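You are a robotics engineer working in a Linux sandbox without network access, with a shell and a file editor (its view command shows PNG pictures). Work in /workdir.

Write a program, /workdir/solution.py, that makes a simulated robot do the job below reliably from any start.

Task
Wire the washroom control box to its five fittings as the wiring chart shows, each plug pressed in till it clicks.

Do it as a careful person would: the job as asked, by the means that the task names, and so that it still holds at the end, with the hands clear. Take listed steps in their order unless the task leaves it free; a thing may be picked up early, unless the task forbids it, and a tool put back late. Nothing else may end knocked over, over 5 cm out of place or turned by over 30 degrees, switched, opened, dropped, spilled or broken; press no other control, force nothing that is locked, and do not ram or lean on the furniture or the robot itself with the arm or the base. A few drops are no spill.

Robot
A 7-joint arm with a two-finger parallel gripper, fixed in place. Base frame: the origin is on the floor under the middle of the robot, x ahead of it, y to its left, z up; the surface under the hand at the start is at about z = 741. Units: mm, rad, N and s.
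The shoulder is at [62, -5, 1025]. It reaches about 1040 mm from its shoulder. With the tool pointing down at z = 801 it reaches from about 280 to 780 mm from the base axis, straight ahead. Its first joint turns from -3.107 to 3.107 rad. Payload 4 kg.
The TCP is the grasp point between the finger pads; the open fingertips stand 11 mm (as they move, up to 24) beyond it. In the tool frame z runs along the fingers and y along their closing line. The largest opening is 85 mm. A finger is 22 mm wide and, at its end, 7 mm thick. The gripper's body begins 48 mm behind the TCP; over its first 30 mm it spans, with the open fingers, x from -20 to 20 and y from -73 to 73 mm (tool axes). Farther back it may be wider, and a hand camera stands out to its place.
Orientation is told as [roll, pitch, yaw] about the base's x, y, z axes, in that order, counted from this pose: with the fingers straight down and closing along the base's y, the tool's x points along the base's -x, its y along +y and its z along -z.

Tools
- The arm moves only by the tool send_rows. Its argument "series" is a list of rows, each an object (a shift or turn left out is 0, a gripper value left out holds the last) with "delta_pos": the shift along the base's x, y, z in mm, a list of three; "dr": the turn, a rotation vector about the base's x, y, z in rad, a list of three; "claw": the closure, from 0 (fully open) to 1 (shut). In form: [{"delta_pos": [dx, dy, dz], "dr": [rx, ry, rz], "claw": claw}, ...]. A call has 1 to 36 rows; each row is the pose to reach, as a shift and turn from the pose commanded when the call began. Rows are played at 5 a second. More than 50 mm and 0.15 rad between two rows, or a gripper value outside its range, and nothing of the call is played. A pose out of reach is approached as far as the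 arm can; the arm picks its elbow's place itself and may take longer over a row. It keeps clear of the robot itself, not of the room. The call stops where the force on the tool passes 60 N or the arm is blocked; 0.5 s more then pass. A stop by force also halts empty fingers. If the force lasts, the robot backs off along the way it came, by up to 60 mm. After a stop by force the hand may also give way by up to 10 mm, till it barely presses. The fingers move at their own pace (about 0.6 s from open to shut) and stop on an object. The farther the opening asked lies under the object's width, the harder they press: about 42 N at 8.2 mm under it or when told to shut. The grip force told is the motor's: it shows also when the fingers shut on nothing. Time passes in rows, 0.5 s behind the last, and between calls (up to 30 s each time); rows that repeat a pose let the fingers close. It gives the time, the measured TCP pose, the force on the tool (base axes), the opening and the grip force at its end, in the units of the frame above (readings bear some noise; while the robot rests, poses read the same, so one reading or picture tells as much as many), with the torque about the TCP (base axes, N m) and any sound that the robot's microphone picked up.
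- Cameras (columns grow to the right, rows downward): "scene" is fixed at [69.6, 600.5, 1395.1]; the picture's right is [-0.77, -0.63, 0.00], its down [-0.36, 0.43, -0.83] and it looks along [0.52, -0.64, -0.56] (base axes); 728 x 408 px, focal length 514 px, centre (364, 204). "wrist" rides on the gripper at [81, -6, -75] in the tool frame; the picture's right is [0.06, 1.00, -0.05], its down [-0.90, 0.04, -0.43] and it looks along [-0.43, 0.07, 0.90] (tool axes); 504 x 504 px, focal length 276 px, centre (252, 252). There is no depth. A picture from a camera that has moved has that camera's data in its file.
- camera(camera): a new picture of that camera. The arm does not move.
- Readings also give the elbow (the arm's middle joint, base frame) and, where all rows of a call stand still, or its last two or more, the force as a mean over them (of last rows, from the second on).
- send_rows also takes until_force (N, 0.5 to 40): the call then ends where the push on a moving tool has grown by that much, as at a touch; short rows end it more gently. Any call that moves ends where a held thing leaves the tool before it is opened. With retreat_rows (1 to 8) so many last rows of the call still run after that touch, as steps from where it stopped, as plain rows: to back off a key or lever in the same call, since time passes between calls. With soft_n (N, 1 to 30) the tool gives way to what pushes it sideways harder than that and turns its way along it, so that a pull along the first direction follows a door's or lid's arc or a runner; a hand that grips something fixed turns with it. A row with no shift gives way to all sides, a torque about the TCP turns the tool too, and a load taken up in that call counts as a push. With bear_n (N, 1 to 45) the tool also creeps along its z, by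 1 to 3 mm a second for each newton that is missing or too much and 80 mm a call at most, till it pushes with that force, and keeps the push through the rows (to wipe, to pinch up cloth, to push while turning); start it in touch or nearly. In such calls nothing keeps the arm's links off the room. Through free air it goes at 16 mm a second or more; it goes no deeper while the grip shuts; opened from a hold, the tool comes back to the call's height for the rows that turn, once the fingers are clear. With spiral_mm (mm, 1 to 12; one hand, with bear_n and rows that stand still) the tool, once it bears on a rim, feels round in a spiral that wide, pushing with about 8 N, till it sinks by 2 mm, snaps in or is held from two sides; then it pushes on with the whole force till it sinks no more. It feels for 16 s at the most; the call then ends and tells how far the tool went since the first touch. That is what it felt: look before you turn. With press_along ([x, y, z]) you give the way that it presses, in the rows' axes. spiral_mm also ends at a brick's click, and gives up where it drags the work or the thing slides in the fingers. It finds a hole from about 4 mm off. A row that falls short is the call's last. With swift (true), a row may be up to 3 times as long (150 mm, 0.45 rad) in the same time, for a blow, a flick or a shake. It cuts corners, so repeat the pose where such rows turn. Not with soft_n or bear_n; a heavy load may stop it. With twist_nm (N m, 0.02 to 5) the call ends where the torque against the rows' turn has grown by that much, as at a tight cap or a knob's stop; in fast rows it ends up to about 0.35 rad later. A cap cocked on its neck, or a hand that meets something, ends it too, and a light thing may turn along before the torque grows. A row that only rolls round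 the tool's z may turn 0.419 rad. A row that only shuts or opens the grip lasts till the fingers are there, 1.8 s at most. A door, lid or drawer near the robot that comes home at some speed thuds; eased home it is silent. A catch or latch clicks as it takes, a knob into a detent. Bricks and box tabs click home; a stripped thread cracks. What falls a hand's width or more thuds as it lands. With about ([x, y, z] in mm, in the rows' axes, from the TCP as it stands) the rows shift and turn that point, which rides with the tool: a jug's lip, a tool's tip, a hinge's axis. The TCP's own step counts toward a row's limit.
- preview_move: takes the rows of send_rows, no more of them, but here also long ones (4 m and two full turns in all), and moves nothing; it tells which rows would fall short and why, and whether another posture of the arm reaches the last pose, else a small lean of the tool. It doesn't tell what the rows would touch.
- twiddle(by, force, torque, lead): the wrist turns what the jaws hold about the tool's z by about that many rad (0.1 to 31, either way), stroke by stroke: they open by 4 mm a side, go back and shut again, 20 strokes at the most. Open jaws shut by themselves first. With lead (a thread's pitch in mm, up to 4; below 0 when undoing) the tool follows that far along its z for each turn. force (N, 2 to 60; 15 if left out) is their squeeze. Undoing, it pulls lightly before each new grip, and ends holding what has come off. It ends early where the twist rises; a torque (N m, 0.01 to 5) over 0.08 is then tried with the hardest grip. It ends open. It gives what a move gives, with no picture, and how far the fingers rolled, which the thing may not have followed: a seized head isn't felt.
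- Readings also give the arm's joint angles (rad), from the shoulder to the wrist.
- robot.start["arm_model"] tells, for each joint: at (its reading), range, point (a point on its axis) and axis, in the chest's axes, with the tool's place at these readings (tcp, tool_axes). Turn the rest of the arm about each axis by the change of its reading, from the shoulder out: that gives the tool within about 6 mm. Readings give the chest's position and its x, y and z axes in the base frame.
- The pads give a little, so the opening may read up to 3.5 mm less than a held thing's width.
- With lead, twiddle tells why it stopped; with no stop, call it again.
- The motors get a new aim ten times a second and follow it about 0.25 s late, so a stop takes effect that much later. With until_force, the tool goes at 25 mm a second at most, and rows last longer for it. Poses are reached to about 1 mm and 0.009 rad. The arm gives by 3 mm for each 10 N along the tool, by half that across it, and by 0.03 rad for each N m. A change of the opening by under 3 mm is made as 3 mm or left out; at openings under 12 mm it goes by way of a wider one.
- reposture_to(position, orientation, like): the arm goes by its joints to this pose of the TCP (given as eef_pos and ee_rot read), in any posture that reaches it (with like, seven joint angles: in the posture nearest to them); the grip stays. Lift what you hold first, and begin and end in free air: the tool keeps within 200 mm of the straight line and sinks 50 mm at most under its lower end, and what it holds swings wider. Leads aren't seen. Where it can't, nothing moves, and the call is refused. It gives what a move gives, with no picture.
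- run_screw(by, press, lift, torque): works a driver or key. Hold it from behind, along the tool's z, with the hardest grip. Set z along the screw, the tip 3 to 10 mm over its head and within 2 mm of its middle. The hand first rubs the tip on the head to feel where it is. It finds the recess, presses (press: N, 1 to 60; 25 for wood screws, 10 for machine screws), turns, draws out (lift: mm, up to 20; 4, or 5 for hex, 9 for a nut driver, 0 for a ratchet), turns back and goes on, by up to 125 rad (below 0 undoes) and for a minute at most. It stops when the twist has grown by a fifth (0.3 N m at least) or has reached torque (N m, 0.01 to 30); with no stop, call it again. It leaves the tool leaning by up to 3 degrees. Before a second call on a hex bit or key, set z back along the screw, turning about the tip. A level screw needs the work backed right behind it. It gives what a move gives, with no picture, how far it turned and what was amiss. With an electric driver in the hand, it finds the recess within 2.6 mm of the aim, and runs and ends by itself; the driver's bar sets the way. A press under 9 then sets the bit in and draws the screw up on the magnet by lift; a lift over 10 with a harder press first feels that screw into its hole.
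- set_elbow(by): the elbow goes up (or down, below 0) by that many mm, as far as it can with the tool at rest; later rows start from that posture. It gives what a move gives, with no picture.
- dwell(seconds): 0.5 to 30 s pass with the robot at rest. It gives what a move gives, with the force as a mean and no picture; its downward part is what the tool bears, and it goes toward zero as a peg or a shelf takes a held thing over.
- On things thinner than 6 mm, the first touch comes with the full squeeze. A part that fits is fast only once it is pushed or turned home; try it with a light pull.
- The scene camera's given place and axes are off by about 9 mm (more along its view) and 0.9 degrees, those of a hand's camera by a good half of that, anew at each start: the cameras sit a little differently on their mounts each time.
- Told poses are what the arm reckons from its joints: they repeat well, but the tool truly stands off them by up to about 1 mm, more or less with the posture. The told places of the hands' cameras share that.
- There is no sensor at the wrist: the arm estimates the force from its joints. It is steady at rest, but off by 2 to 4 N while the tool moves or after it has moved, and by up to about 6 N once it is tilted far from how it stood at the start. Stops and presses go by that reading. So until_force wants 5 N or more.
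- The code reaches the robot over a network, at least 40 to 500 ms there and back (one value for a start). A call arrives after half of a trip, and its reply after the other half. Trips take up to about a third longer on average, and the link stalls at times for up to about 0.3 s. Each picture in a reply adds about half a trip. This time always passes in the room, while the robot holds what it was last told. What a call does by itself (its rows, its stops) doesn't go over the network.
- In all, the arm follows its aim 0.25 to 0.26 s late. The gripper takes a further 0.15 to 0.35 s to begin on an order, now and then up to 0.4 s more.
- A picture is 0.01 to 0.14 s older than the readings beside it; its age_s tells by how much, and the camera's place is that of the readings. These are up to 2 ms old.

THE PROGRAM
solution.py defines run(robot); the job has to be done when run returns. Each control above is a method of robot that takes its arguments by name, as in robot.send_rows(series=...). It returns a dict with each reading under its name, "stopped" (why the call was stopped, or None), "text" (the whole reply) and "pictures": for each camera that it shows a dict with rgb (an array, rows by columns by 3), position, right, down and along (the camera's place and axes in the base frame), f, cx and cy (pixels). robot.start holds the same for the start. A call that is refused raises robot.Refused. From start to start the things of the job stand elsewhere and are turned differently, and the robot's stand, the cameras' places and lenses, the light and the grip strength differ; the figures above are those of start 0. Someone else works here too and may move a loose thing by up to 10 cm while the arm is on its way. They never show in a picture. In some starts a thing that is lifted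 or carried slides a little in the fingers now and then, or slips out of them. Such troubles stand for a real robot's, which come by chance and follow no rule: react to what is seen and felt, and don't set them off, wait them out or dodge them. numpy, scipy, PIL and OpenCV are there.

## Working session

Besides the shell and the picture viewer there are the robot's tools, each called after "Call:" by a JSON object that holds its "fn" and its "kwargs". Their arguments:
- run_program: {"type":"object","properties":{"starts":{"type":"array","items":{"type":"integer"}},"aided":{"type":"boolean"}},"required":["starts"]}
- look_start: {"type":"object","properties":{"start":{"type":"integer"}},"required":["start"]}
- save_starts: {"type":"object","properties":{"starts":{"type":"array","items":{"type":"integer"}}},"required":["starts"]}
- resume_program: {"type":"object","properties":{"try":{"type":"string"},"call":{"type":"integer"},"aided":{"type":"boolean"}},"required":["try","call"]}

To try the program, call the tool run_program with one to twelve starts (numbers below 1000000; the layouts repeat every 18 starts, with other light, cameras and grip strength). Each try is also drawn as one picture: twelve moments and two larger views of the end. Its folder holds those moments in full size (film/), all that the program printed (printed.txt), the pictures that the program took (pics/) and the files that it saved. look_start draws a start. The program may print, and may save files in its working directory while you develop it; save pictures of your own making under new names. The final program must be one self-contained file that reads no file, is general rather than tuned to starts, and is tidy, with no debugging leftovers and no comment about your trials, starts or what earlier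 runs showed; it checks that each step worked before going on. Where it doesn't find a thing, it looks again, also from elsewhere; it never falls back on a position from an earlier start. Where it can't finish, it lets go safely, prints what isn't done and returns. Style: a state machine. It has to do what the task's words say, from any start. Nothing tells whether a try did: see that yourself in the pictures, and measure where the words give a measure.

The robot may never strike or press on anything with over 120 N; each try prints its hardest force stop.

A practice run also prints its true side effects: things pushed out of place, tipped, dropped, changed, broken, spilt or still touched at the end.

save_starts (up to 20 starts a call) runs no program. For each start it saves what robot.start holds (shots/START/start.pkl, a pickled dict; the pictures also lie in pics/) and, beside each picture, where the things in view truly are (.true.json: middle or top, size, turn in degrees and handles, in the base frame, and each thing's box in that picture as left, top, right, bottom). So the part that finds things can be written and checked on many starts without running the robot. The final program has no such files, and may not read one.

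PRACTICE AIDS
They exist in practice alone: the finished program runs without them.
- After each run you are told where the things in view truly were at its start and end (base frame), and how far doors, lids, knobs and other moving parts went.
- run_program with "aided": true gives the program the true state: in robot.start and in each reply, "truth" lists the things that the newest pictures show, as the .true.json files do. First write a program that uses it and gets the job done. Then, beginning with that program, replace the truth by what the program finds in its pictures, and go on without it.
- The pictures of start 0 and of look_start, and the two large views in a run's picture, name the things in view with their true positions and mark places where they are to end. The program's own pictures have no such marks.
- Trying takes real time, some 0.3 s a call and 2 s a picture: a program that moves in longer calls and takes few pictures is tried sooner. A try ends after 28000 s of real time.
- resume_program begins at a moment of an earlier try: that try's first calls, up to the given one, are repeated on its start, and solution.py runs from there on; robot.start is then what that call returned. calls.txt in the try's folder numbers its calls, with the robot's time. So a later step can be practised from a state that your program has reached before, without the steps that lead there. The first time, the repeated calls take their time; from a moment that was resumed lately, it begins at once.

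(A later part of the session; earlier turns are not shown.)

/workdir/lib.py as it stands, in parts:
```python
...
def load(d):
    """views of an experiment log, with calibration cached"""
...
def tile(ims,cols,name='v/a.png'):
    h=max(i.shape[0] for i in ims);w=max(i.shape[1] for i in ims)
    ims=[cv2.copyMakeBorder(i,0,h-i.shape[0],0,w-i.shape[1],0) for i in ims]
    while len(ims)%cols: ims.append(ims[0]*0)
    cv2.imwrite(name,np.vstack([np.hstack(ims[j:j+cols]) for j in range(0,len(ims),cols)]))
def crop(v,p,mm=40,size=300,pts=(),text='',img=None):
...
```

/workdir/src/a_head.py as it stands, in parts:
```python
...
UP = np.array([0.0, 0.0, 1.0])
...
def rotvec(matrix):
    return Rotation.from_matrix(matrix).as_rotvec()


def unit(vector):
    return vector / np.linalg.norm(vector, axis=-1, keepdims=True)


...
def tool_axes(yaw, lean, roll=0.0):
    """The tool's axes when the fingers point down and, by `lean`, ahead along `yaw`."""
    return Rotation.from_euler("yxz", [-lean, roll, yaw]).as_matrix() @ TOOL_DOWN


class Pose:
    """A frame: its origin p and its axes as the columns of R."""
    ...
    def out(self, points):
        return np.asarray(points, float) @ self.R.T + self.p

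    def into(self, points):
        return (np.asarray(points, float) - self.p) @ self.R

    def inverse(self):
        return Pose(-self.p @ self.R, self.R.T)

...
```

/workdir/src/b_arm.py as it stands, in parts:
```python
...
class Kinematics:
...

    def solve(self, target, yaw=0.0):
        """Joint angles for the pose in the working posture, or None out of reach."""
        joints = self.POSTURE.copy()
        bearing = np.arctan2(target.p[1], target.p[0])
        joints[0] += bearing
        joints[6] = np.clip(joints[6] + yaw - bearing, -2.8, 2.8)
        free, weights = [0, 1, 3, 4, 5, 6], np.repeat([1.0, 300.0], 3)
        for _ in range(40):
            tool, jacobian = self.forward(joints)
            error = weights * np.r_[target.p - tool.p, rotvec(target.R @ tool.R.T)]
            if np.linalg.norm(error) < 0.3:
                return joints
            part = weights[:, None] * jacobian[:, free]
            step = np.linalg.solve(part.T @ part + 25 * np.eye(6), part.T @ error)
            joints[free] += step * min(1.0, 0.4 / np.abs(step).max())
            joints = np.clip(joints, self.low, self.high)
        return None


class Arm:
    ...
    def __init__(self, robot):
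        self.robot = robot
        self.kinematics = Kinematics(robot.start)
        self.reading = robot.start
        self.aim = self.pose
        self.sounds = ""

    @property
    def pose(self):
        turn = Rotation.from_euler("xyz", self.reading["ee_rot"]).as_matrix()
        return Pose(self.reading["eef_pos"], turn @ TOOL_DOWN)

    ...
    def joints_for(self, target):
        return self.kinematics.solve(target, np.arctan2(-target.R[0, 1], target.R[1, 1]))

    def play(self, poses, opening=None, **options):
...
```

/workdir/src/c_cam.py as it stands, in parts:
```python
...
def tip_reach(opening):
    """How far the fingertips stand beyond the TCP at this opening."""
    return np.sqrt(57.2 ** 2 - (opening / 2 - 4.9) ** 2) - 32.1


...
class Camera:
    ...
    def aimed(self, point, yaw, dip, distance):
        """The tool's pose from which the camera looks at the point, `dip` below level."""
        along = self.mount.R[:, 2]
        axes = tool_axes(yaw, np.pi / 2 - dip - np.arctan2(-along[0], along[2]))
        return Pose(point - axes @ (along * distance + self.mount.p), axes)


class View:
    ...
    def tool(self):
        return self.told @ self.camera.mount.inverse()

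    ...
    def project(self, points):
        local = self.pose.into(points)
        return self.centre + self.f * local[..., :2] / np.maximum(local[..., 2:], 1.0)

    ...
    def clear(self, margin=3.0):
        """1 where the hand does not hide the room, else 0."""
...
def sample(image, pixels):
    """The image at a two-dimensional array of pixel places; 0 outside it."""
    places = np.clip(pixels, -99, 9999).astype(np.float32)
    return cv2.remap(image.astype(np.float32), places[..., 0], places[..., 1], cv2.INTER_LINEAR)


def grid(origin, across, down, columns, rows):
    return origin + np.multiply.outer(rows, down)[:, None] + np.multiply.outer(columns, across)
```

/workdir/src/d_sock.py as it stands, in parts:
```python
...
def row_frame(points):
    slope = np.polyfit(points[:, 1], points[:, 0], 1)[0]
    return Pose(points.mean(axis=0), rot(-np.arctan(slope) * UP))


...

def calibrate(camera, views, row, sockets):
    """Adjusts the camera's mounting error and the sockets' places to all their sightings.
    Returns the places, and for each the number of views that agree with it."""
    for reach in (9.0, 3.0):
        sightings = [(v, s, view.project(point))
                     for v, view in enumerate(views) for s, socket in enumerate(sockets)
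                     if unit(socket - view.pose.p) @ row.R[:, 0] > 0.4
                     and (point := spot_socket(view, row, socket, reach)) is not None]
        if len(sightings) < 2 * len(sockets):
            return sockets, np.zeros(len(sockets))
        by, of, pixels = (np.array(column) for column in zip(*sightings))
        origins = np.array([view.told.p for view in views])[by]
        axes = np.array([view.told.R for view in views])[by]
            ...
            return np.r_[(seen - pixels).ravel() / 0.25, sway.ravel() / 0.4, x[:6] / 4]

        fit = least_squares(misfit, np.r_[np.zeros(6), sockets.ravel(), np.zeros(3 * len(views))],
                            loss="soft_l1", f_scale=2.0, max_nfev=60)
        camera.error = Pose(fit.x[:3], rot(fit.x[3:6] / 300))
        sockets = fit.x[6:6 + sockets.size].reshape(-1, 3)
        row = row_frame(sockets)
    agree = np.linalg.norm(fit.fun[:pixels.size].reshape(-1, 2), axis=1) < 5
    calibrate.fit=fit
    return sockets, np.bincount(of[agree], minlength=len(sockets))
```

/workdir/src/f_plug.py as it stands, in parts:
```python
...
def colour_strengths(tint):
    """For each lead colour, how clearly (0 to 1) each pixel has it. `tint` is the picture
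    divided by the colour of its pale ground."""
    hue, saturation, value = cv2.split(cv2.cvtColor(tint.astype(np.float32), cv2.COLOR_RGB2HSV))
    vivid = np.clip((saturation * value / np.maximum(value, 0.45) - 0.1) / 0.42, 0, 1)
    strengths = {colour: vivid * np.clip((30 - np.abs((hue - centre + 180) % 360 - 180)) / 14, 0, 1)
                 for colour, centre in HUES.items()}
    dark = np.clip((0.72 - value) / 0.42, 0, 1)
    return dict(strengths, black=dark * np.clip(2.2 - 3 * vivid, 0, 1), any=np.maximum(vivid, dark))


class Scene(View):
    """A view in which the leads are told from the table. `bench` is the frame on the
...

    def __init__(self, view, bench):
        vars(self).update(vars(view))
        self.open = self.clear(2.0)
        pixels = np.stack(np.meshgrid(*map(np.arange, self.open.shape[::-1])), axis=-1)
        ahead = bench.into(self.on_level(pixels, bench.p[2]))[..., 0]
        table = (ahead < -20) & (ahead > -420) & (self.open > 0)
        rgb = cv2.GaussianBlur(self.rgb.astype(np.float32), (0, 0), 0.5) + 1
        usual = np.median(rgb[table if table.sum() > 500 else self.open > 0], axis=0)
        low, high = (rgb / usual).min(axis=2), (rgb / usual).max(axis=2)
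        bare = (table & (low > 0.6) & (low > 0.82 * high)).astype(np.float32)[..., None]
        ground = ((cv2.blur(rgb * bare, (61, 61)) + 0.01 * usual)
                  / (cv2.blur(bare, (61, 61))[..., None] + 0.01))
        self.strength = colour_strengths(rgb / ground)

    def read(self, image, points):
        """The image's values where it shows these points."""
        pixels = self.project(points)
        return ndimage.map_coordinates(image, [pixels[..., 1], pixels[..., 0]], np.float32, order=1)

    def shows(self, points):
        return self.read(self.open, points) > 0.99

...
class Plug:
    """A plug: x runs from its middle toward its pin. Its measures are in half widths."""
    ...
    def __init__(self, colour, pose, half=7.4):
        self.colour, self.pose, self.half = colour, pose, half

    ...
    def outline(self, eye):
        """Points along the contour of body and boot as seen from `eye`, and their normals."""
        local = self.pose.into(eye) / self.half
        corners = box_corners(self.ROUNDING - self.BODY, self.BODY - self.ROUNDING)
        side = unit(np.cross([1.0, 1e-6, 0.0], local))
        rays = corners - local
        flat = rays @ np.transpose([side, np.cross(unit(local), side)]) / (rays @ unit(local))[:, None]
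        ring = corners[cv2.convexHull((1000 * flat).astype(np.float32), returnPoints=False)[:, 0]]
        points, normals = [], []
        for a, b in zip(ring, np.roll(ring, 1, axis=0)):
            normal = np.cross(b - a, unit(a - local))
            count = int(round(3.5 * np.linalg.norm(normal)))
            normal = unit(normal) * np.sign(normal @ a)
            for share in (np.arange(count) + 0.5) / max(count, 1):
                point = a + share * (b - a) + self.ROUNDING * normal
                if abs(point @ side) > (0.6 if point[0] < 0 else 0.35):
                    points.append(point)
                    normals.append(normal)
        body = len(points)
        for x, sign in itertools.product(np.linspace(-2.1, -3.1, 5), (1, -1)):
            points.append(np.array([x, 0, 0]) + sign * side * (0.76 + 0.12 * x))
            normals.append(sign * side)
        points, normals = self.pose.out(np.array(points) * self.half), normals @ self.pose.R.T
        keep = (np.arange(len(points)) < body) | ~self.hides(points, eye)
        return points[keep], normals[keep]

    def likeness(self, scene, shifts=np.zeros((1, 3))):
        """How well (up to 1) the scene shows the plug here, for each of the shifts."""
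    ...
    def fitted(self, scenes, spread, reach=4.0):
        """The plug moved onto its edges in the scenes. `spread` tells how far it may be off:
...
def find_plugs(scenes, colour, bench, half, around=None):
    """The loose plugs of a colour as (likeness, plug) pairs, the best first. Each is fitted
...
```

View /workdir/v/a.png

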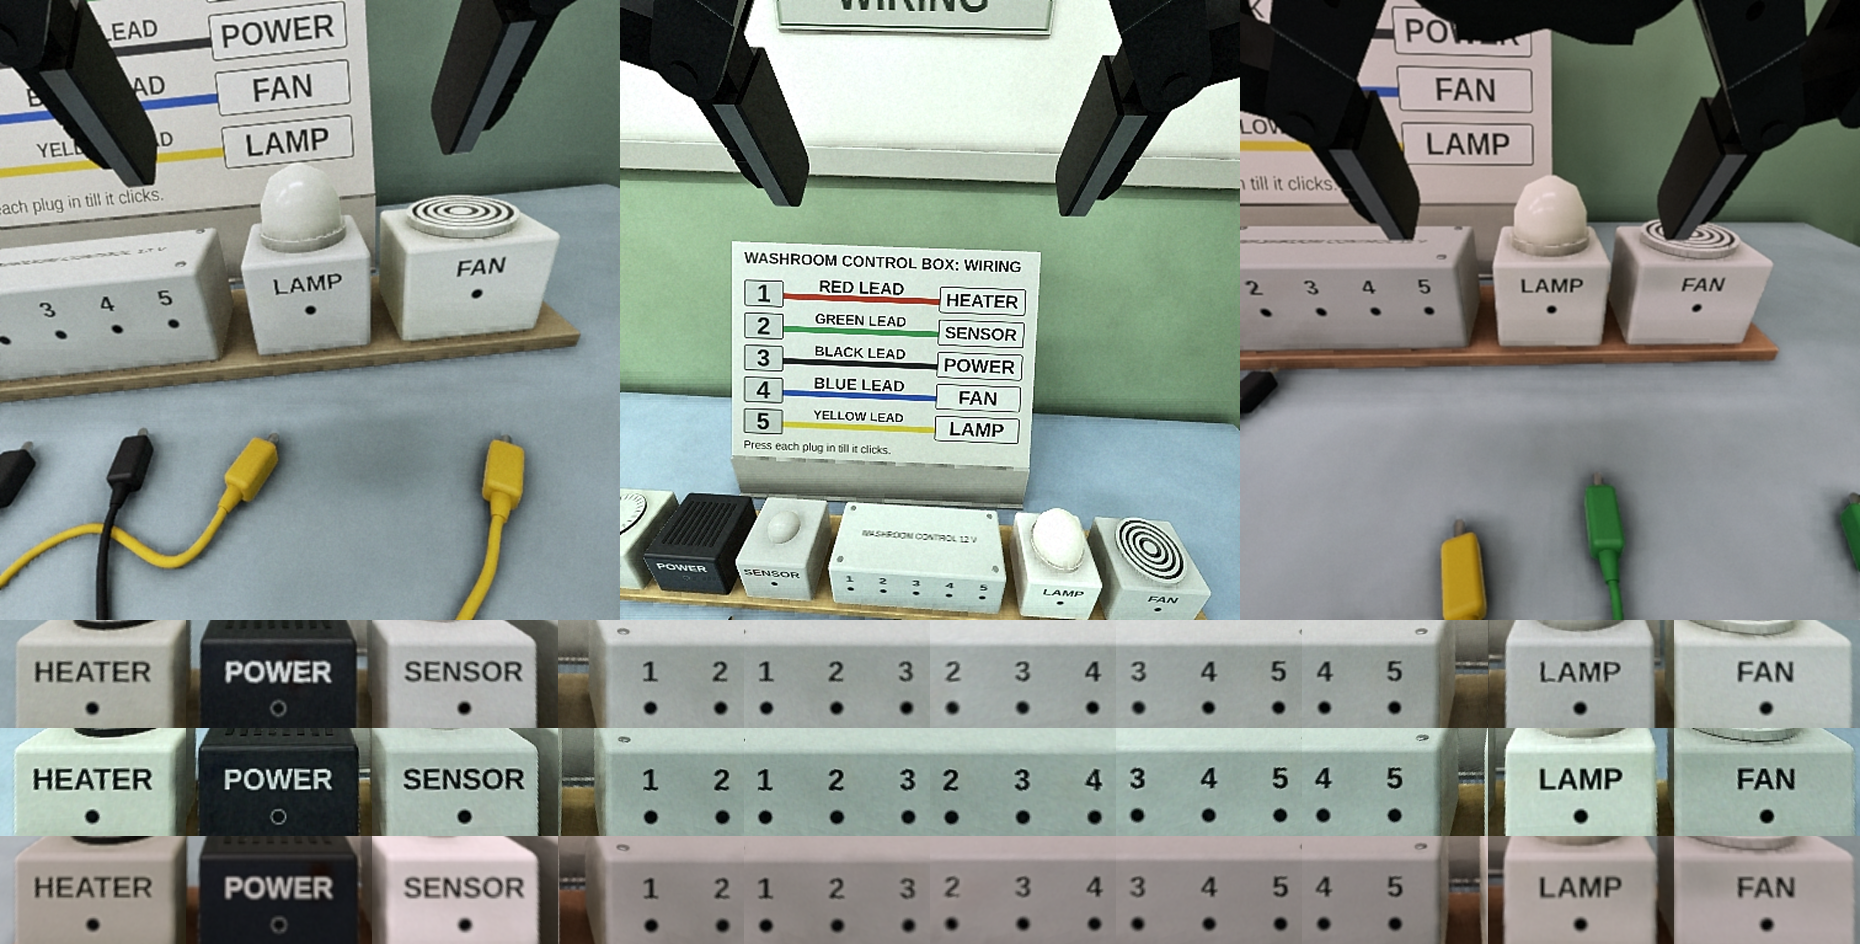

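```bash
cd /workdir && sed -n 22,30p runs/008_start2/calls.txt | cut -c1-250; cat > t11.py <<'EOF'
from lib import *
for d in ('runs/008_start2','runs/008_start5','runs/008_start11'):
    cam,V,S,z=load(d);row=row_frame(S);yaw=rotvec(row.R)[2];print(d,S[5])
    for dip,dist in itertools.product((.45,.55,.65),(480,400,340)):
        T=cam.aimed(S[5]+row.R[:,0]*230+UP*230,yaw,dip,dist);print(dip,dist,row.into(T.p),cam.arm.joints_for(T))
EOF
python3 t11.py; python3 - <<'EOF'
import json,glob,numpy as np
for d in sorted(glob.glob('/workdir/shots/*'))[:33]:
    T={t['name']:t for f in glob.glob(d+'/pics/*.true.json') for t in json.load(open(f))['things']}
    c=[t for n,t in T.items() if 'chart' in n]
    if c: print(d[15:],c[0]['centre'],c[0]['size'],c[0]['yaw'],end=' | ')
print(T.keys())
EOF
```

```text
22 46.5 s camera
23 48.7 s reposture_to
24 48.8 s camera
25 50.9 s camera
26 55.1 s reposture_to
27 55.2 s camera
28 57.6 s reposture_to
29 57.7 s camera
30 60.4 s reposture_to
runs/008_start2 [697.47  75.06 794.53]
0.45 480 [-93.83 -34.84 435.61] None
0.45 400 [-21.8  -34.89 400.81] [ 0.96  0.34  1.1   1.39  2.77 -0.84  0.1 ]
0.45 340 [ 32.23 -34.93 374.71] [ 0.81  0.51  1.1   1.29  2.54 -0.87  0.23]
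0.55 480 [-71.68 -34.84 466.92] [ 0.97  0.28  1.1   1.17  2.89 -1.19  0.  ]
0.55 400 [ -3.48 -34.89 425.1 ] [ 0.78  0.47  1.1   1.1   2.63 -1.16  0.14]
0.55 340 [ 47.67 -34.93 393.74] [ 0.66  0.6   1.1   1.    2.48 -1.16  0.19]
0.65 480 [-46.52 -34.84 495.86] [ 0.67  0.47  1.1   0.76  2.61 -1.56  0.07]
0.65 400 [ 17.17 -34.89 447.45] [ 0.55  0.61  1.1   0.7   2.47 -1.5   0.1 ]
0.65 340 [ 64.93 -34.93 411.14] [ 0.45  0.73  1.1   0.6   2.36 -1.48  0.09]
runs/008_start5 [714.78  41.65 792.11]
0.45 480 [-91.14 -42.01 432.78] [ 0.93  0.17  1.1   1.41  2.82 -0.96  0.26]
0.45 400 [-19.13 -40.15 397.99] [ 0.74  0.41  1.1   1.3   2.49 -0.99  0.44]
0.45 340 [ 34.88 -38.74 371.9 ] [ 0.63  0.57  1.1   1.18  2.33 -1.02  0.49]
0.55 480 [-69.29 -42.01 463.84] [ 0.71  0.35  1.1   1.08  2.63 -1.31  0.32]
0.55 400 [ -1.11 -40.15 422.03] [ 0.58  0.54  1.1   0.99  2.43 -1.29  0.37]
0.55 340 [ 50.02 -38.74 390.68] [ 0.48  0.67  1.1   0.87  2.31 -1.3   0.37]
0.65 480 [-44.45 -42.01 492.56] [ 0.42  0.54  1.1   0.61  2.4  -1.69  0.26]
0.65 400 [ 19.21 -40.15 444.16] [ 0.33  0.69  1.1   0.51  2.27 -1.64  0.23]
0.65 340 [ 66.96 -38.74 407.86] [ 0.22  0.82  1.1   0.32  2.17 -1.64  0.16]
runs/008_start11 [687.78  84.94 784.25]
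0.45 480 [-90.53 -17.31 425.96] None
0.45 400 [-18.55 -20.49 391.19] [ 0.97  0.39  1.1   1.37  2.76 -0.9   0.05]
0.45 340 [ 35.43 -22.87 365.11] [ 0.83  0.55  1.1   1.26  2.55 -0.93  0.17]
0.55 480 [-69.36 -17.31 456.99] [ 0.99  0.33  1.1   1.15  2.87 -1.24 -0.04]
0.55 400 [ -1.22 -20.49 415.21] [ 0.8   0.51  1.1   1.08  2.63 -1.21  0.09]
0.55 340 [ 49.9  -22.87 383.87] [ 0.68  0.64  1.1   0.98  2.49 -1.22  0.14]
0.65 480 [-45.2  -17.31 485.75] [ 0.7   0.5   1.1   0.74  2.61 -1.61  0.02]
0.65 400 [ 18.43 -20.49 437.38] [ 0.57  0.65  1.1   0.68  2.47 -1.55  0.05]
0.65 340 [ 66.16 -22.87 401.09] [ 0.47  0.76  1.1   0.57  2.36 -1.54  0.04]
777777 [928.0, 53.0, 925.0] [446.0, 170.0, 376.0] -81.0 | dict_keys(['red lead', 'red plug', 'green lead', 'green plug', 'black lead', 'black plug', 'blue lead', 'blue plug', 'yellow lead', 'yellow plug'])
```

```bash
cd /workdir && cat > src/g_chart.py <<'EOF'

# ---------------------------------------------------------------- the wiring chart

def chart_rows(view):
    """For each colour, the pictures of the two fields that its bar joins on the chart;
    None unless the view shows all five bars."""
    rgb = cv2.GaussianBlur(view.rgb[::-1, ::-1].astype(np.float32), (0, 0), 0.5) + 1
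    middle = rgb[tuple(slice(size // 2 - 40, size // 2 + 90) for size in rgb.shape[:2])].reshape(-1, 3)
    paper = np.median(middle[middle.min(axis=1) >= np.percentile(middle.min(axis=1), 60)], axis=0)
    strengths, bars = colour_strengths(rgb / paper), {}
    for colour in HUES:
        thin = cv2.morphologyEx(strengths[colour], cv2.MORPH_TOPHAT, np.ones((17, 1), np.uint8))
        labels, _ = ndimage.label(thin > 0.4)
        longest = 60
        for label in np.flatnonzero(np.bincount(labels.ravel()) > 150)[1:]:
            pixels = np.argwhere(labels == label)[:, ::-1].astype(float)
            along = unit(np.array([1, np.polyfit(*pixels.T, 1)[0]]))
            places, aside = ((pixels - pixels.mean(axis=0)) @ way for way in (along, along[::-1] * [-1, 1]))
            if np.ptp(places) > longest and aside.std() < 0.022 * np.ptp(places) and along[0] > 0.9:
                longest = np.ptp(places)
                bars[colour] = pixels.mean(axis=0) + np.outer([places.min(), places.max()], along)
    if len(bars) < len(HUES):
        return None
    order = sorted(bars, key=lambda colour: bars[colour][0, 1])
    to_picture = cv2.getPerspectiveTransform(np.float32([[0, 0], [1, 0], [0, 1], [1, 1]]),
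                                             np.float32([*bars[order[0]], *bars[order[-1]]]))

    def field(image, columns, rows):
        places = grid(np.zeros(2), [1, 0], [0, 1], columns, rows)
        return sample(image, cv2.perspectiveTransform(places, to_picture))

    levels = {colour: cv2.perspectiveTransform(bars[colour][None], np.linalg.inv(to_picture))[0, :, 1].mean()
              for colour in order}
    taken = np.array(list(levels.values()))
    pitch = np.diff(taken).min()
    free = [level for level in np.r_[taken - pitch, taken + pitch] if np.abs(taken - level).min() > pitch / 2]
    darkness = [field(strengths["black"], np.linspace(0, 1, 50), level + pitch * np.linspace(-0.12, 0.12, 7))
                .max(axis=0).mean() for level in free]
    if not 0.2 < pitch < 0.4 or max(darkness) < 0.6:
        return None
    levels["black"] = free[np.argmax(darkness)]
    rows = pitch * np.arange(-0.45, 0.45, 1 / 50)
    return {colour: [field(rgb.mean(axis=2), np.arange(*span, 1 / 240), level + rows)
                     for span in ((-0.35, 0), (1, 1.65))] for colour, level in levels.items()}


def socket_label(views, row, socket):
    """The lettering above a socket, dark on pale, from the view that shows it best."""
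    points = grid(socket, -row.R[:, 1], -UP, np.arange(-40, 40.1, 0.5), np.arange(-28, -9, 0.5))
    view = max(views, key=lambda view: sample(view.clear(), view.project(points)).mean() ** 20
               * (socket - view.pose.p) @ row.R[:, 0] / np.sum((socket - view.pose.p) ** 2))
    patch = sample(cv2.GaussianBlur(view.grey, (0, 0), 0.5), view.project(points))
    centre = patch.shape[1] // 2
    patch -= np.median(patch[[0, 1, 2, -3, -2, -1]], axis=0)
    patch *= -np.sign(patch[:, centre - 20:centre + 20].mean())
    ink = patch < 0.45 * patch[:, centre - 20:centre + 20].min()
    words, _ = ndimage.label(ndimage.maximum_filter1d(ink.any(axis=0), 11))
    columns = np.flatnonzero(words == words[centre])
    lines = np.flatnonzero(ndimage.maximum_filter1d(ink[:, columns].any(axis=1), 5))
    return patch[np.ix_(lines, columns)] if len(lines) else patch


def lettering_match(label, field):
    """The best correlation of the label with a part of the field, at any likely size."""
    best = 0.0
    for height, stretch in itertools.product(range(18, 36), np.linspace(0.84, 1.2, 10)):
        width = int(height * stretch * label.shape[1] / label.shape[0])
        if 0 < width < field.shape[1]:
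            match = cv2.matchTemplate(field, cv2.resize(label, (width, height)), cv2.TM_CCOEFF_NORMED)
            best = max(best, match.max())
    return best


def read_chart(view, labels):
    """For each colour, the numbers of the two sockets that the chart gives it; None if the
    view leaves a doubt."""
    rows = chart_rows(view)
    if rows is None:
        return None
    match = np.array([[lettering_match(label, field) for label in labels]
                      for fields in rows.values() for field in fields])
    ends, sockets = linear_sum_assignment(match, maximize=True)
    if match[ends, sockets].min() < 0.7:
        return None
    return dict(zip(rows, sockets.reshape(-1, 2).tolist()))

EOF
cat > t10.py <<'EOF'
from lib import *
cam,V,S,z=load('runs/008_start5');v=[v for v in V if v.tag=='chart'][0]
rows=chart_rows(v)
for d in ('runs/008_start2','runs/008_start5','runs/008_start11'):
    cam,V,S,z=load(d);row=row_frame(S)
    N=[v for v in V if v.tag in('near','wide')]
    labels=[socket_label(N,row,s) for s in S]
    print([l.shape for l in labels],read_chart(v,labels))
print(np.array([[lettering_match(label, field) for label in labels] for fields in rows.values() for field in fields]))
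EOF
python3 t10.py
```

```text
[(24, 124), (26, 115), (23, 126), (23, 23), (24, 24), (23, 24), (23, 25), (24, 24), (24, 89), (24, 65)] {'red': [3, 0], 'green': [4, 2], 'blue': [6, 9], 'yellow': [7, 8], 'black': [5, 1]}
[(25, 127), (25, 116), (25, 130), (25, 24), (26, 24), (26, 25), (24, 26), (25, 24), (26, 92), (26, 66)] {'red': [3, 0], 'green': [4, 2], 'blue': [6, 9], 'yellow': [7, 8], 'black': [5, 1]}
[(24, 126), (26, 117), (25, 128), (24, 22), (24, 23), (24, 23), (23, 24), (24, 23), (24, 91), (24, 66)] {'red': [3, 0], 'green': [4, 2], 'blue': [6, 9], 'yellow': [7, 8], 'black': [5, 1]}
[[0.14 0.23 0.07 0.95 0.65 0.78 0.81 0.56 0.33 0.43]
 [0.92 0.58 0.47 0.79 0.61 0.63 0.76 0.63 0.5  0.66]
 [0.11 0.23 0.1  0.76 0.96 0.76 0.7  0.62 0.31 0.35]
 [0.42 0.52 0.92 0.79 0.63 0.62 0.67 0.79 0.41 0.6 ]
 [0.13 0.21 0.05 0.8  0.63 0.65 0.96 0.55 0.34 0.36]
 [0.48 0.4  0.34 0.79 0.6  0.61 0.68 0.58 0.55 0.93]
 [0.12 0.23 0.1  0.78 0.62 0.73 0.67 0.97 0.3  0.37]
 [0.4  0.45 0.33 0.86 0.58 0.64 0.74 0.59 0.92 0.66]
 [0.12 0.23 0.1  0.79 0.76 0.96 0.75 0.69 0.31 0.35]
 [0.52 0.91 0.47 0.79 0.59 0.59 0.68 0.61 0.58 0.56]]
```

```bash
cd /workdir && tail -45 exp5.py | cut -c1-260; head -c 3500 runs/011_start29/out.txt 2>/dev/null || head -c 3500 runs/011_start29/printed.txt
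```

```text
import pickle,traceback
def run(robot):
    np.set_printoptions(precision=1,suppress=True,linewidth=200)
    out=open('out.txt','w')
    def P(*a): print(*a,file=out,flush=True)
    arm=Arm(robot);cam=Camera(robot,arm)
    def near(p):
        r=robot.camera(camera='wrist');return min([t for t in r['truth'] if t['name']=='yellow plug'],key=lambda t:np.linalg.norm(t['centre']-p))
    def show(t): return (t['centre'],t['yaw']+90,t['tilt'])
    def H(): return arm.reading.get('heard'),(arm.reading['stopped'] or '')[14:44]
    K=Pose([683.8,13.4,784.4],rot(np.radians(-2.9)*UP));k=46/49;ax=K.R[:,0]
    R=tool_axes(0,.25);low=R@[11,0,tip_reach(15)];front=R@[-11,0,tip_reach(15)]
    G0=Pose([14*k-3.5-front[0],0,-7.8*k+4-low[2]],R);home=np.array([575,-15,745.])
    arm.swing(Pose(home+UP*120,R))
    for mode,pitch in [(m,p) for m in [{270.1: 'up', 306.7: 'spiralA', 286.8: 'spiralB', 246.9: 'spiralC'}[robot.start['pictures']['wrist']['f']]] for p in (0,3,-3,6,-6,1.5,-1.5,10,-10)]:
      try:
        t=near(home);B=Pose(t['centre'],rot(np.radians(t['yaw']+90)*UP));B=B@Pose([0,0,0],rot(np.radians([0,90-t['tilt'],0])));T=B@G0
        arm.move(T.shifted(UP*40),opening=28,rest=1);arm.move(T,step=10);arm.move(T,opening=0,rest=1)
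        G=B.inverse()@arm.pose;G.p[1]=0;G.R=R
        def at(x,p=0,y=0,z=0,w=0): return K@Pose([x,y,z],rot(np.radians([0,pitch+p,w])))@Pose([-24.5*k,0,0],np.eye(3))@G
        def tip(): return K.into((arm.pose@G.inverse()).out([24.5*k,0,0])),np.degrees(rotvec((K.inverse()@arm.pose@G.inverse()).R))[1:]
        arm.move(T.shifted(UP*45),at(-25),at(-3),step=20);t=near(K.p);P(mode,pitch,'tilt',t['tilt'])
        if mode!='spiralC': arm.move(at(22),step=1.5,until_force=7);P('   touch',*tip())
        if mode=='up':
            for F in (20,32):
                arm.move(arm.aim.shifted(ax*24+UP*6),step=1.5,until_force=F);P('   push',F,*tip(),arm.force,H())
                if H()[0]: break
        else:
            if mode=='spiral': arm.play([arm.aim]*3,bear_n=28,spiral_mm=3,press_along=ax.tolist())
            ab=(K.out(tip()[0])-arm.pose.p).tolist()
            if mode in('spiralA','spiralC'): arm.play([arm.aim]*3,bear_n=28,spiral_mm=3,press_along=ax.tolist(),about=ab)
            if mode=='spiralB':
                arm.play([arm.aim]*3,bear_n=12,spiral_mm=3,press_along=ax.tolist());P('  light',*tip(),H())
                if not H()[0]: x=tip()[0];arm.move(at(x[0],0,x[1],x[2]));arm.move(arm.aim.shifted(ax*24+UP*5),step=1.5,until_force=30)
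            if mode=='soft': arm.play([arm.aim]*15,bear_n=25,soft_n=3,press_along=ax.tolist())
            if mode=='rock':
                x=tip()[0][0];arm.play([at(x,5*np.sin(a)*min(1,a/8),w=1.5*np.sin(1.5*a)) for a in np.linspace(0,4*np.pi,25)[1:]],bear_n=22,press_along=ax.tolist())
            P('   done',*tip(),arm.force,arm.reading.get('mean force'),H())
        t=near(K.p);P('   true',K.into(t['centre']),t['tilt'])
        arm.aim=arm.pose if 0 else arm.aim
        for j in range(3):
            arm.move(arm.aim.shifted(-ax*3));print('  pull',tip()[0][0].round(1),arm.force[0],H()[0],end='',file=out)
        P('');arm.move(arm.aim.shifted(-ax*25),step=4)
        T=Pose(home,np.eye(3))@G;arm.move(T.shifted(UP*45),T.shifted(UP*2),step=20);arm.move(arm.aim,opening=28,rest=1);arm.move(T.shifted(UP*60))
      except Exception: P(traceback.format_exc());break
spiralA 0 tilt 90
   touch [ 2.4  0.  -0.7] [ 0.3 -0.2]
   done [ 9.4 -0.3 -0.5] [ 1.7 -0.2] [-1.5  0.9  0.2] [-11.34, 0.45, 3.0] ('snap', ' 3: it sank and bears again, o')
   true [-13.8  -0.1   0.6] 88
  pull 9.5 3.9 None  pull 9.5 9.6 None  pull 8.8 14.4 None
spiralA 3 tilt 87
   touch [ 1.7  0.4 -0.3] [3.4 0.2]
   done [ 8.6 -0.2  0.6] [5.  0.1] [-1.4  0.4  0.2] [-11.56, 0.4, 2.68] ('snap', ' 3: it sank and bears again, o')
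   true [-14.8  -0.1   1.6] 85
  pull 8.6 3.3 None  pull 8.5 9.4 None  pull 8.7 15.0 None
spiralA -3 tilt 92
   touch [ 1.9  0.4 -0.7] [-3.   0.3]
   done [ 9.7  0.3 -0. ] [-0.7 -0. ] [-1.8 -0.3 -0.1] [-9.5, 0.18, 2.29] ('snap', ' 3: it sank and bears again, o')
   true [-13.8  -0.1   0.6] 90
  pull 9.6 4.2 None  pull 9.6 9.9 None  pull 8.4 14.9 None
spiralA 6 tilt 84
   touch [ 2.1  0.5 -0.8] [6.2 0.2]
   done [ 5.4  0.1 -0.3] [ 6.4 -0.1] [-1.4  0.1  1.6] [-10.56, -0.18, 0.07] (None, ' 3: it sank and bears again, o')
   true [-16.8  -0.3   2.6] 83
  pull 5.4 5.8 None  pull 5.3 11.7 None  pull -3.3 1.7 None
spiralA -6 tilt 96
   touch [ 1.5  0.3 -1.1] [-5.3  0.2]
   done [ 9.3 -0.   0.2] [-2.7 -0.1] [0.2 0.4 1.4] [-13.36, 0.75, 2.64] ('snap', ' 3: it sank and bears again, o')
   true [-13.8  -0.1  -0.4] 93
  pull 9.3 5.4 None  pull 9.2 10.6 None  pull 8.8 15.4 None
spiralA 1.5 tilt 89
   touch [ 2.1  0.  -0.6] [ 1.5 -0.1]
   done [ 8.7 -0.3 -0.2] [ 3.2 -0. ] [-0.9  0.4  1.2] [-8.79, 1.22, 3.4] ('snap', ' 3: it sank and bears again, o')
   true [-13.8  -0.1   1.6] 87
  pull 8.7 6.1 None  pull 8.7 10.8 None  pull 8.1 15.1 None
spiralA -1.5 tilt 91
   touch [ 1.9  0.1 -0.8] [-1.1  0.2]
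   done [9.9 0.  0.2] [0.1 0. ] [0.  0.9 0.2] [-9.48, 0.49, 2.87] ('snap', ' 3: it sank and bears again, o')
   true [-13.8  -0.1   0.6] 90
  pull 9.8 5.5 None  pull 9.8 10.5 None  pull 9.1 14.7 None
spiralA 10 tilt 80
   touch [3.6 0.2 0. ] [10.2  0.2]
   done [ 5.5 -0.1 -0.5] [10.4  0.1] [-0.4  0.8  0.1] [-9.83, 1.11, 1.21] (None, ' 3: it sank and bears again, o')
   true [-16.8  -0.3   3.6] 79
  pull 5.5 6.2 None  pull 5.5 11.8 None  pull -3.1 1.9 None
spiralA -10 tilt 100
   touch [ 2.2  0.3 -0.3] [-9.7  0.1]
   done [5.8 0.1 0.4] [-7.3 -0.2] [-1.2  0.3 -0.1] [-11.02, 0.25, 0.0] (None, ' 3: it sank and bears again, o')
   true [-16.8  -0.3  -2.4] 98
  pull 5.7 5.0 None  pull 5.7 10.8 None  pull -2.8 1.0 None
```

```bash
cd /workdir && cat > t12.py <<'EOF'
from lib import *
ims=[]
for d in ('runs/008_start2','runs/008_start5','runs/008_start11'):
    cam,V,S,z=load(d);row=row_frame(S);bench=Pose([*row.p[:2],z],row.R)
    I=[i for i,v in enumerate(V) if v.tag=='steep']
    for i,col in zip(I,np.repeat(['yellow','blue','red','black','green'],2)):
        SC=[Scene(v,bench) for v in V[i:i+4]]
        t=min([t for t in SC[1].truth if t['name']==col+' plug'],key=lambda t:np.linalg.norm(SC[1].project(t['centre'])-252))
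        F=find_plugs(SC[:2],col,bench,7.2,np.array(t['centre']));s,p=min(F,key=lambda f:np.linalg.norm(f[1].pose.p-t['centre']))
        q=p.fitted(SC[:2],(2,2,2,.2,.2,.2,.3),2)
        txt=f"{col:6} {s:.2f} {q.pose.p-t['centre']} h{q.half:.2f} z{q.pose.p[2]-z:.1f} pitch {np.degrees(q.slope):.1f}/{t['tilt']-90} open {SC[2].opening}"
        if SC[2].opening>8:
            k=t['size'][2]/49;R=tool_axes(0,.25);low=R@[11,0,tip_reach(15)];front=R@[-11,0,tip_reach(15)];clr=2 if I.index(i)%2==0 else 5.5
            G=Pose([14*k-3.5-front[0],0,-7.8*k+clr-low[2]],R)
            for sc in SC[2:]:
                h=Plug(col,sc.tool@G.inverse(),7.2);g=h.fitted([sc],(1.5,1,1.5,.01,.05,.02,.03),3)
                D=h.pose.inverse()@g.pose;txt+=f" | {D.out([23,0,0])-[23,0,0]} {-np.degrees(rotvec(D.R)[1]):.1f} {g.likeness(sc)[0]:.2f}"
                if sc.tag=='lift': ims.append(crop(sc,h.pose.p,26,230,[(g.outline(sc.pose.p)[0][sc.shows(g.outline(sc.pose.p)[0])],(255,255,255))]))
        print(txt)
tile(ims[:24],8)
EOF
python3 t12.py
```

```text
yellow 1.00 [ 0.56 -0.66 -0.68] h7.57 z6.3 pitch -6.7/0 open 14.0 | [ 0.   -0.34  0.01] -0.0 0.76 | [ 0.   -0.29  0.01] -0.0 0.76
yellow 1.00 [ 0.24 -0.92 -1.5 ] h7.66 z5.5 pitch -3.1/0 open 14.4 | [-0.12 -0.38 -0.24] -0.1 0.76 | [-0.19 -0.34 -0.37] -0.2 0.74
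blue   1.00 [ 0.36 -0.8  -0.48] h7.27 z6.5 pitch -3.3/0 open 14.0 | [ 0.   -0.37  0.01] -0.0 0.76 | [ 0.01 -0.31  0.01] -0.0 0.76
blue   0.97 [ 0.37  0.28 -3.22] h7.53 z7.8 pitch -2.7/-4 open 14.8 | [-1.72 -0.66 -2.9 ] -1.2 0.74 | [-1.81 -0.64 -3.25] -1.4 0.81
red    0.96 [-0.26 -0.23  0.07] h7.48 z7.1 pitch -6.3/0 open 14.0 | [ 0.01 -0.28  0.01] -0.0 0.76 | [ 0.01 -0.36  0.01] -0.0 0.76
red    1.00 [ 0.93 -0.63 -1.  ] h7.24 z6.0 pitch -0.8/0 open 14.0 | [ 0.1  -0.39  0.2 ] 0.1 0.74 | [ 0.12 -0.28  0.23] 0.1 0.76
black  0.79 [ 1.05 -0.65 -1.48] h7.24 z5.5 pitch -1.6/0 open 0.0
black  0.69 [ 1.98  0.47 -2.79] h7.03 z4.2 pitch 8.8/-1 open 0.0
green  1.00 [-0.24 -0.18  0.25] h6.91 z7.3 pitch -1.4/0 open 14.4 | [ 0.   -0.35  0.01] -0.0 0.75 | [ 0.01 -0.43  0.01] -0.0 0.75
green  1.00 [-0.25 -0.9   0.35] h7.01 z7.4 pitch -7.5/0 open 14.4 | [-0.21 -0.02 -0.42] -0.2 0.76 | [-0.18 -0.19 -0.37] -0.2 0.76
yellow 1.00 [ 0.99  1.51 -0.39] h7.66 z7.6 pitch -4.0/0 open 14.4 | [0.89 0.27 0.89] -0.5 0.74 | [0.86 0.21 0.86] -0.5 0.74
yellow 1.00 [0.6  1.13 0.58] h7.60 z8.6 pitch -4.8/0 open 14.4 | [0.77 0.31 0.75] -0.4 0.73 | [0.75 0.23 0.73] -0.4 0.73
blue   1.00 [0.34 1.74 0.15] h7.31 z8.1 pitch -0.4/0 open 14.4 | [0.61 0.33 0.62] -0.4 0.73 | [0.68 0.34 0.69] -0.4 0.74
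blue   0.99 [-0.61  0.52  3.87] h6.83 z12.9 pitch -7.9/-4 open 14.4 | [1.73 0.59 1.7 ] -1.0 0.77 | [1.65 0.5  1.62] -1.0 0.75
red    0.88 [ 0.38  1.26 -0.78] h7.58 z7.2 pitch 1.0/0 open 0.0
red    0.88 [0.85 2.32 0.19] h7.60 z8.2 pitch -5.2/-2 open 0.0
black  0.93 [0.3  1.06 1.34] h7.20 z9.3 pitch -3.8/-1 open 14.4 | [0.52 0.33 0.53] -0.3 0.74 | [0.55 0.33 0.56] -0.4 0.74
black  0.98 [0.24 1.42 0.92] h7.17 z8.9 pitch 0.0/0 open 14.4 | [0.57 0.4  0.56] -0.4 0.74 | [0.29 0.37 0.29] -0.2 0.75
green  1.00 [ 1.63  1.46 -0.13] h7.15 z7.9 pitch -1.6/0 open 14.4 | [0.69 0.39 0.7 ] -0.4 0.74 | [0.59 0.29 0.6 ] -0.4 0.73
green  0.97 [ 1.51 -0.64 -1.5 ] h7.24 z11.5 pitch -13.1/-13 open 14.8 | [-1.71  1.5  -3.01] -1.6 0.78 | [-1.5   0.5  -2.69] -1.3 0.72
yellow 0.99 [ 0.41  0.83 -0.37] h7.84 z6.6 pitch -7.1/0 open 14.3 | [ 0.    0.34 -0.01] 0.0 0.73 | [ 0.    0.26 -0.01] 0.0 0.73
yellow 1.00 [ 0.13  0.6  -1.14] h7.81 z5.9 pitch -5.3/0 open 14.3 | [ 0.    0.32 -0.01] 0.0 0.74 | [ 0.    0.16 -0.01] 0.0 0.74
blue   1.00 [ 0.25 -0.13 -0.63] h7.23 z6.4 pitch -2.4/0 open 14.3 | [ 0.    0.32 -0.01] 0.0 0.73 | [ 0.    0.09 -0.  ] 0.0 0.73
blue   0.98 [0.2  1.25 0.31] h7.15 z8.3 pitch -9.8/-3 open 14.3 | [ 0.    0.23 -0.01] 0.0 0.71 | [ 0.    0.23 -0.01] 0.0 0.74
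red    0.88 [ 1.04  0.77 -1.32] h7.62 z5.7 pitch -3.1/0 open 0.0
red    0.88 [ 0.09  1.05 -0.95] h7.63 z6.0 pitch -3.5/0 open 0.0
black  0.92 [ 1.46  0.84 -1.25] h7.13 z5.7 pitch -6.6/0 open 14.3 | [ 0.01  0.21 -0.01] 0.0 0.73 | [ 0.    0.19 -0.01] 0.0 0.73
black  0.93 [0.15 0.31 0.16] h7.12 z7.2 pitch -0.9/0 open 14.3 | [ 0.    0.3  -0.01] 0.0 0.74 | [-0.    0.28 -0.01] 0.0 0.74
green  1.00 [ 0.12  0.65 -0.81] h7.19 z7.2 pitch -6.8/-2 open 14.3 | [ 0.    0.32 -0.01] 0.0 0.73 | [ 0.    0.28 -0.01] 0.0 0.73
green  0.90 [ 0.39  0.66 -1.43] h7.15 z5.6 pitch -3.2/0 open 14.3 | [ 0.    0.17 -0.01] 0.0 0.71
```

View /workdir/v/a.png

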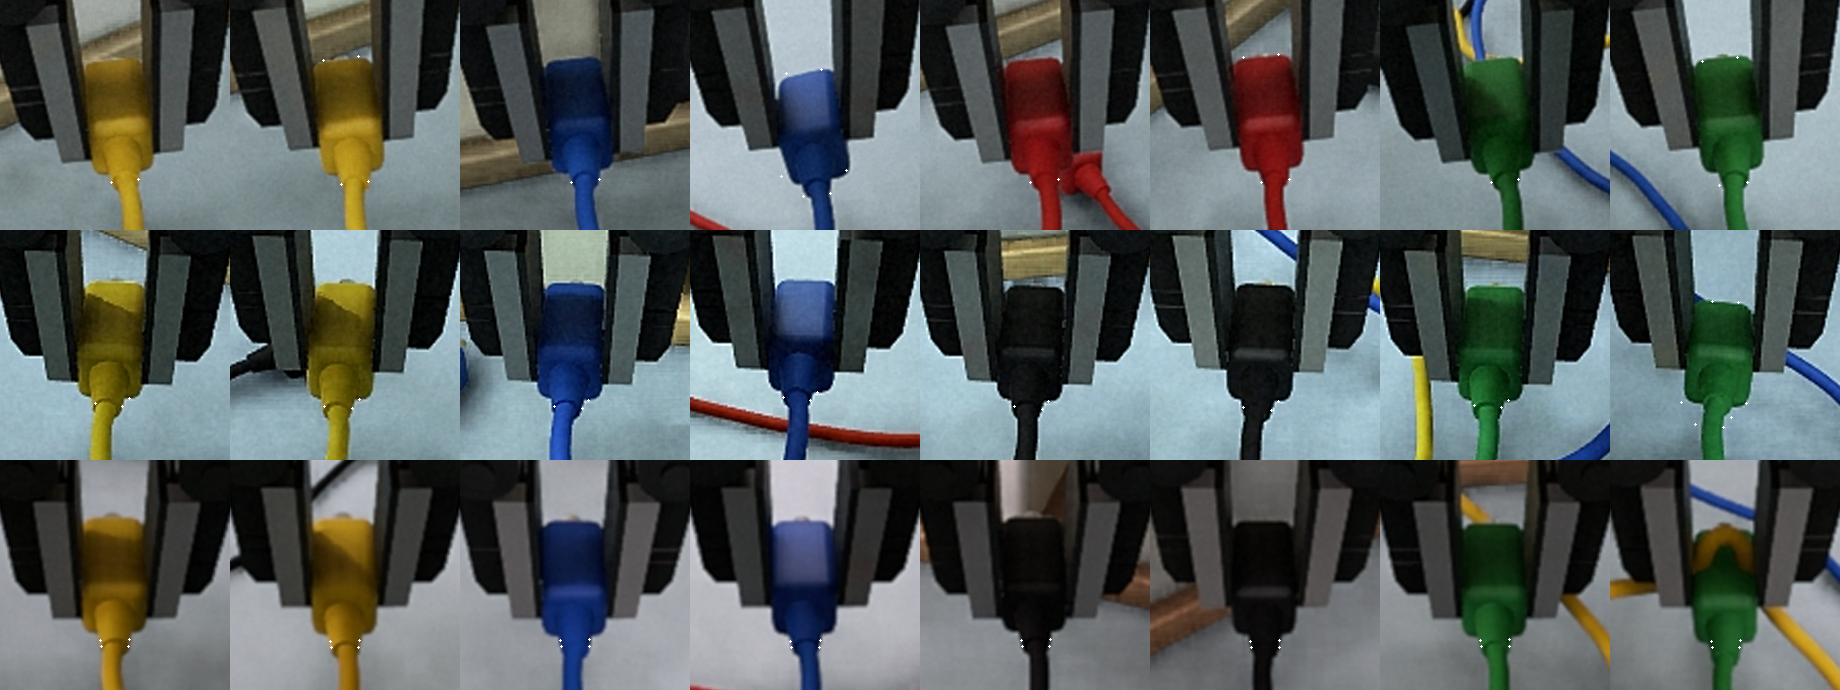

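```bash
cd /workdir && python3 - <<'EOF'
s=open('src/f_plug.py').read()
s=s.replace("vivid = np.clip((saturation * value / np.maximum(value, 0.45) - 0.1) / 0.42, 0, 1)","vivid = np.maximum(saturation * value / np.maximum(value, 0.45) - 0.1, 0) / 0.42")
s=s.replace("how clearly (0 to 1) each pixel has it.","how clearly (from 0 to over 1) each pixel has it.")
s=s.replace("def __init__(self, view, bench):","def __init__(self, view, bench, margin=2.0):").replace("self.open = self.clear(2.0)","self.open = self.clear(margin)")
s=s.replace("if abs(point @ side) > (0.6 if point[0] < 0 else 0.35):","if abs(point @ side) > (0.6 if point[0] < 0 else 0.35 * (local[0] > -2)):")
open('src/f_plug.py','w').write(s)
s=open('src/d_sock.py').read().replace("    calibrate.fit=fit\n","").replace("\n\n\n\ndef calibrate","\n\n\ndef calibrate")
open('src/d_sock.py','w').write(s)
s=open('src/b_arm.py').read().replace('        self.sounds = ""\n','')
s=s.replace('''    def solve(self, target, yaw=0.0):
        """Joint angles for the pose in the working posture, or None out of reach."""
        joints = self.POSTURE.copy()
        bearing = np.arctan2(target.p[1], target.p[0])
        joints[0] += bearing
''','''    def solve(self, target, elbow):
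        """Joint angles for the pose with the third joint at `elbow`, or None out of reach."""
        joints = self.POSTURE.copy()
        bearing = np.arctan2(target.p[1], target.p[0])
        yaw = np.arctan2(-target.R[0, 1], target.R[1, 1])
        joints[0] += bearing
        joints[2] = elbow
''')
s=s.replace('''        return self.kinematics.solve(target, np.arctan2(-target.R[0, 1], target.R[1, 1]))
''','''        for elbow in (1.1, 1.4):
            if (joints := self.kinematics.solve(target, elbow)) is not None:
                return joints
        return None
''')
open('src/b_arm.py','w').write(s)
EOF
sed -i 's/SC=\[Scene(v,bench) for v in V\[i:i+4\]\]/SC=[Scene(v,bench,2 if v.opening>20 else 0) for v in V[i:i+4]]/' t12.py; python3 t12.py | cut -c1-140
cat > t13.py <<'EOF'
from lib import *
import time
cam,V,S,z=load('runs/008_start2');K=cam.arm.kinematics
for lean in (0,.25,.5):
  for h in (25,110,200):
    s=''
    for yaw in (-2.5,-1.5,0,1.5,2.5):
        for r in range(300,1000,40):
            T=Pose([r,0,z+h],tool_axes(yaw,lean));a=[K.solve(T,e) is not None for e in (1.1,1.4,.8)]
            s+='#' if a[0] else 'b' if a[1] else 'c' if a[2] else '.'
        s+=' | '
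    print(lean,h,s)
t=time.time();K.solve(T,1.1);print(time.time()-t)
EOF
python3 t13.py
```

```text
yellow 1.00 [ 0.84 -0.81 -0.39] h7.25 z6.6 pitch -6.9/0 open 14.0 | [-0.2  -0.71 -0.71] -0.2 0.85 | [-0.13 -0.68 -0.59] -0.2 0.95
yellow 1.00 [ 0.54 -1.05 -1.21] h7.30 z5.8 pitch -2.8/0 open 14.4 | [-0.07 -0.83 -0.88] -0.3 0.94 | [-0.11 -0.3  -0.72] -0.3 1.00
blue   1.00 [ 0.57 -0.84 -0.29] h6.96 z6.7 pitch -5.1/0 open 14.0 | [-0.05 -1.49 -0.73] -0.1 0.87 | [-0.01 -1.76 -0.77] -0.3 0.89
blue   0.98 [ 0.28  0.18 -3.03] h7.33 z8.0 pitch -2.9/-4 open 14.8 | [-1.64 -1.81 -3.34] -1.4 0.88 | [-1.75 -2.06 -3.62] -1.5 0.90
red    0.94 [-0.09 -0.32 -0.  ] h7.18 z7.0 pitch -5.0/0 open 14.0 | [-0.12 -0.91 -0.55] -0.2 0.92 | [-0.08 -0.77 -0.47] -0.1 0.93
red    1.00 [ 1.02 -0.83 -0.72] h6.99 z6.3 pitch 0.7/0 open 14.0 | [ 0.13 -0.99 -0.05] 0.0 0.91 | [ 0.12 -0.08 -0.03] -0.0 1.00
black  0.81 [ 0.92 -0.64 -1.36] h7.23 z5.6 pitch -1.4/0 open 0.0
black  0.72 [ 1.73  0.47 -2.8 ] h7.12 z4.2 pitch 8.7/-1 open 0.0
green  1.00 [-0.13 -0.02  0.22] h6.89 z7.2 pitch -1.2/0 open 14.4 | [-0.17 -1.34 -0.7 ] 0.0 0.87 | [-0.08 -0.96 -0.71] 0.0 0.89
green  1.00 [-0.27 -0.94  0.34] h6.97 z7.3 pitch -6.4/0 open 14.4 | [ 0.03 -1.39 -0.35] 0.3 0.88 | [ 0.07 -1.36 -0.39] 0.1 0.91
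yellow 1.00 [ 1.11  1.59 -0.16] h7.35 z7.8 pitch -2.2/0 open 14.4 | [1.13 1.35 0.94] 0.0 0.89 | [1.12 1.44 0.93] -0.0 0.89
yellow 1.00 [0.54 1.09 0.95] h7.30 z8.9 pitch -2.6/0 open 14.4 | [1.04 1.39 0.38] -0.6 0.92 | [0.98 1.51 0.58] -0.2 0.90
blue   1.00 [ 0.67  1.61 -0.06] h7.15 z7.9 pitch 1.6/0 open 14.4 | [0.94 1.8  0.76] 0.1 0.86 | [0.68 1.77 0.58] 0.0 0.89
blue   0.99 [-0.69  1.75  3.5 ] h6.78 z12.5 pitch -13.1/-4 open 14.4 | [1.32 1.15 0.39] -2.1 0.87 | [1.3  1.84 0.66] -0.6 0.90
red    0.91 [ 0.73  1.34 -0.59] h7.25 z7.4 pitch 1.3/0 open 0.0
red    0.90 [0.67 2.3  0.52] h7.43 z8.5 pitch -4.9/-2 open 0.0
black  0.93 [0.45 1.05 1.04] h7.21 z9.0 pitch -4.0/-1 open 14.4 | [0.5  0.45 0.52] -0.4 0.95 | [0.54 0.45 0.56] -0.4 0.95
black  0.97 [0.33 1.29 1.04] h7.17 z9.0 pitch -0.1/0 open 14.4 | [0.6  0.37 0.28] -0.8 0.99 | [0.14 0.28 1.55] 1.7 0.99
green  1.00 [1.63 1.49 0.  ] h7.06 z8.0 pitch -0.9/0 open 14.4 | [0.64 1.65 0.49] 0.2 0.88 | [ 0.02  1.61 -0.14] 0.4 0.85
green  0.98 [ 1.02  0.89 -0.  ] h7.04 z13.0 pitch -10.8/-13 open 14.8 | [-1.51  1.86 -3.18] -1.1 0.86 | [-1.36  1.76 -2.65] -0.9 0.80
yellow 0.98 [ 1.12  0.97 -1.2 ] h7.47 z5.8 pitch -1.5/0 open 14.3 | [ 0.    0.34 -0.01] 0.0 0.95 | [ 0.    0.31 -0.01] 0.0 0.95
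yellow 1.00 [ 0.2   0.67 -1.15] h7.54 z5.9 pitch -4.2/0 open 14.3 | [-0.04  0.37 -0.37] -0.1 1.00 | [ 0.07  0.29 -0.4 ] -0.1 1.00
blue   1.00 [ 0.4  -0.1  -0.83] h7.02 z6.2 pitch 1.3/0 open 14.3 | [ 0.    0.32 -0.01] 0.0 0.95 | [ 0.03  1.59 -0.64] -0.4 0.83
blue   1.00 [ 0.33  0.93 -0.12] h7.03 z7.9 pitch -10.7/-3 open 14.3 | [-0.47 -0.33 -0.92] -0.3 0.95 | [ 0.44  1.82 -2.76] -3.9 0.93
red    0.88 [ 1.2   0.77 -1.17] h7.29 z5.8 pitch -0.2/0 open 0.0
red    0.89 [ 0.22  0.99 -1.82] h7.57 z5.2 pitch 0.5/0 open 0.0
black  0.93 [ 1.39  0.82 -1.23] h7.12 z5.8 pitch -6.1/0 open 14.3 | [ 0.01  0.21 -0.01] 0.0 0.95 | [ 0.    0.19 -0.01] 0.0 0.95
black  0.92 [ 0.36  0.22 -0.26] h7.19 z6.7 pitch -2.2/0 open 14.3 | [-0.1   0.35 -0.65] -0.2 1.00 | [-0.1   0.24 -0.62] -0.1 1.00
green  1.00 [ 0.36  0.68 -1.06] h7.09 z6.9 pitch -4.7/-2 open 14.3 | [ 0.23  1.68 -0.6 ] -0.7 0.83 | [-0.12  1.27 -0.63] -0.4 0.85
green  0.90 [ 0.39  0.48 -1.41] h7.03 z5.6 pitch -3.6/0 open 14.3 | [ 0.16  1.19 -0.35] -0.3 0.63
0 25 ..###########..... | ..###########..... | ..###########..... | ..###########..... | ..........c##..... | 
0 110 .###########...... | .###########...... | .###########...... | .###########...... | .........cc#...... | 
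0 200 ..##########...... | ..##########...... | ..##########...... | ..##########...... | ..##cccccc##...... | 
0.25 25 ###########....... | .############..... | ...c###########... | ..c##########..... | ..........#....... | 
0.25 110 ###########....... | .############..... | ...###########.... | .############..... | .........c#....... | 
0.25 200 .b########........ | ...b########...... | ...###########.... | ############...... | cc......cc........ | 
0.5 25 ##########........ | .############..... | .....############. | ....c########..... | .................. | 
0.5 110 #########......... | bbb##########..... | .....###########.. | .c###########..... | ........c......... | 
0.5 200 bb######.......... | ....bbb#####...... | ....############.. | ############...... | .................. | 
0.00772404670715332
```

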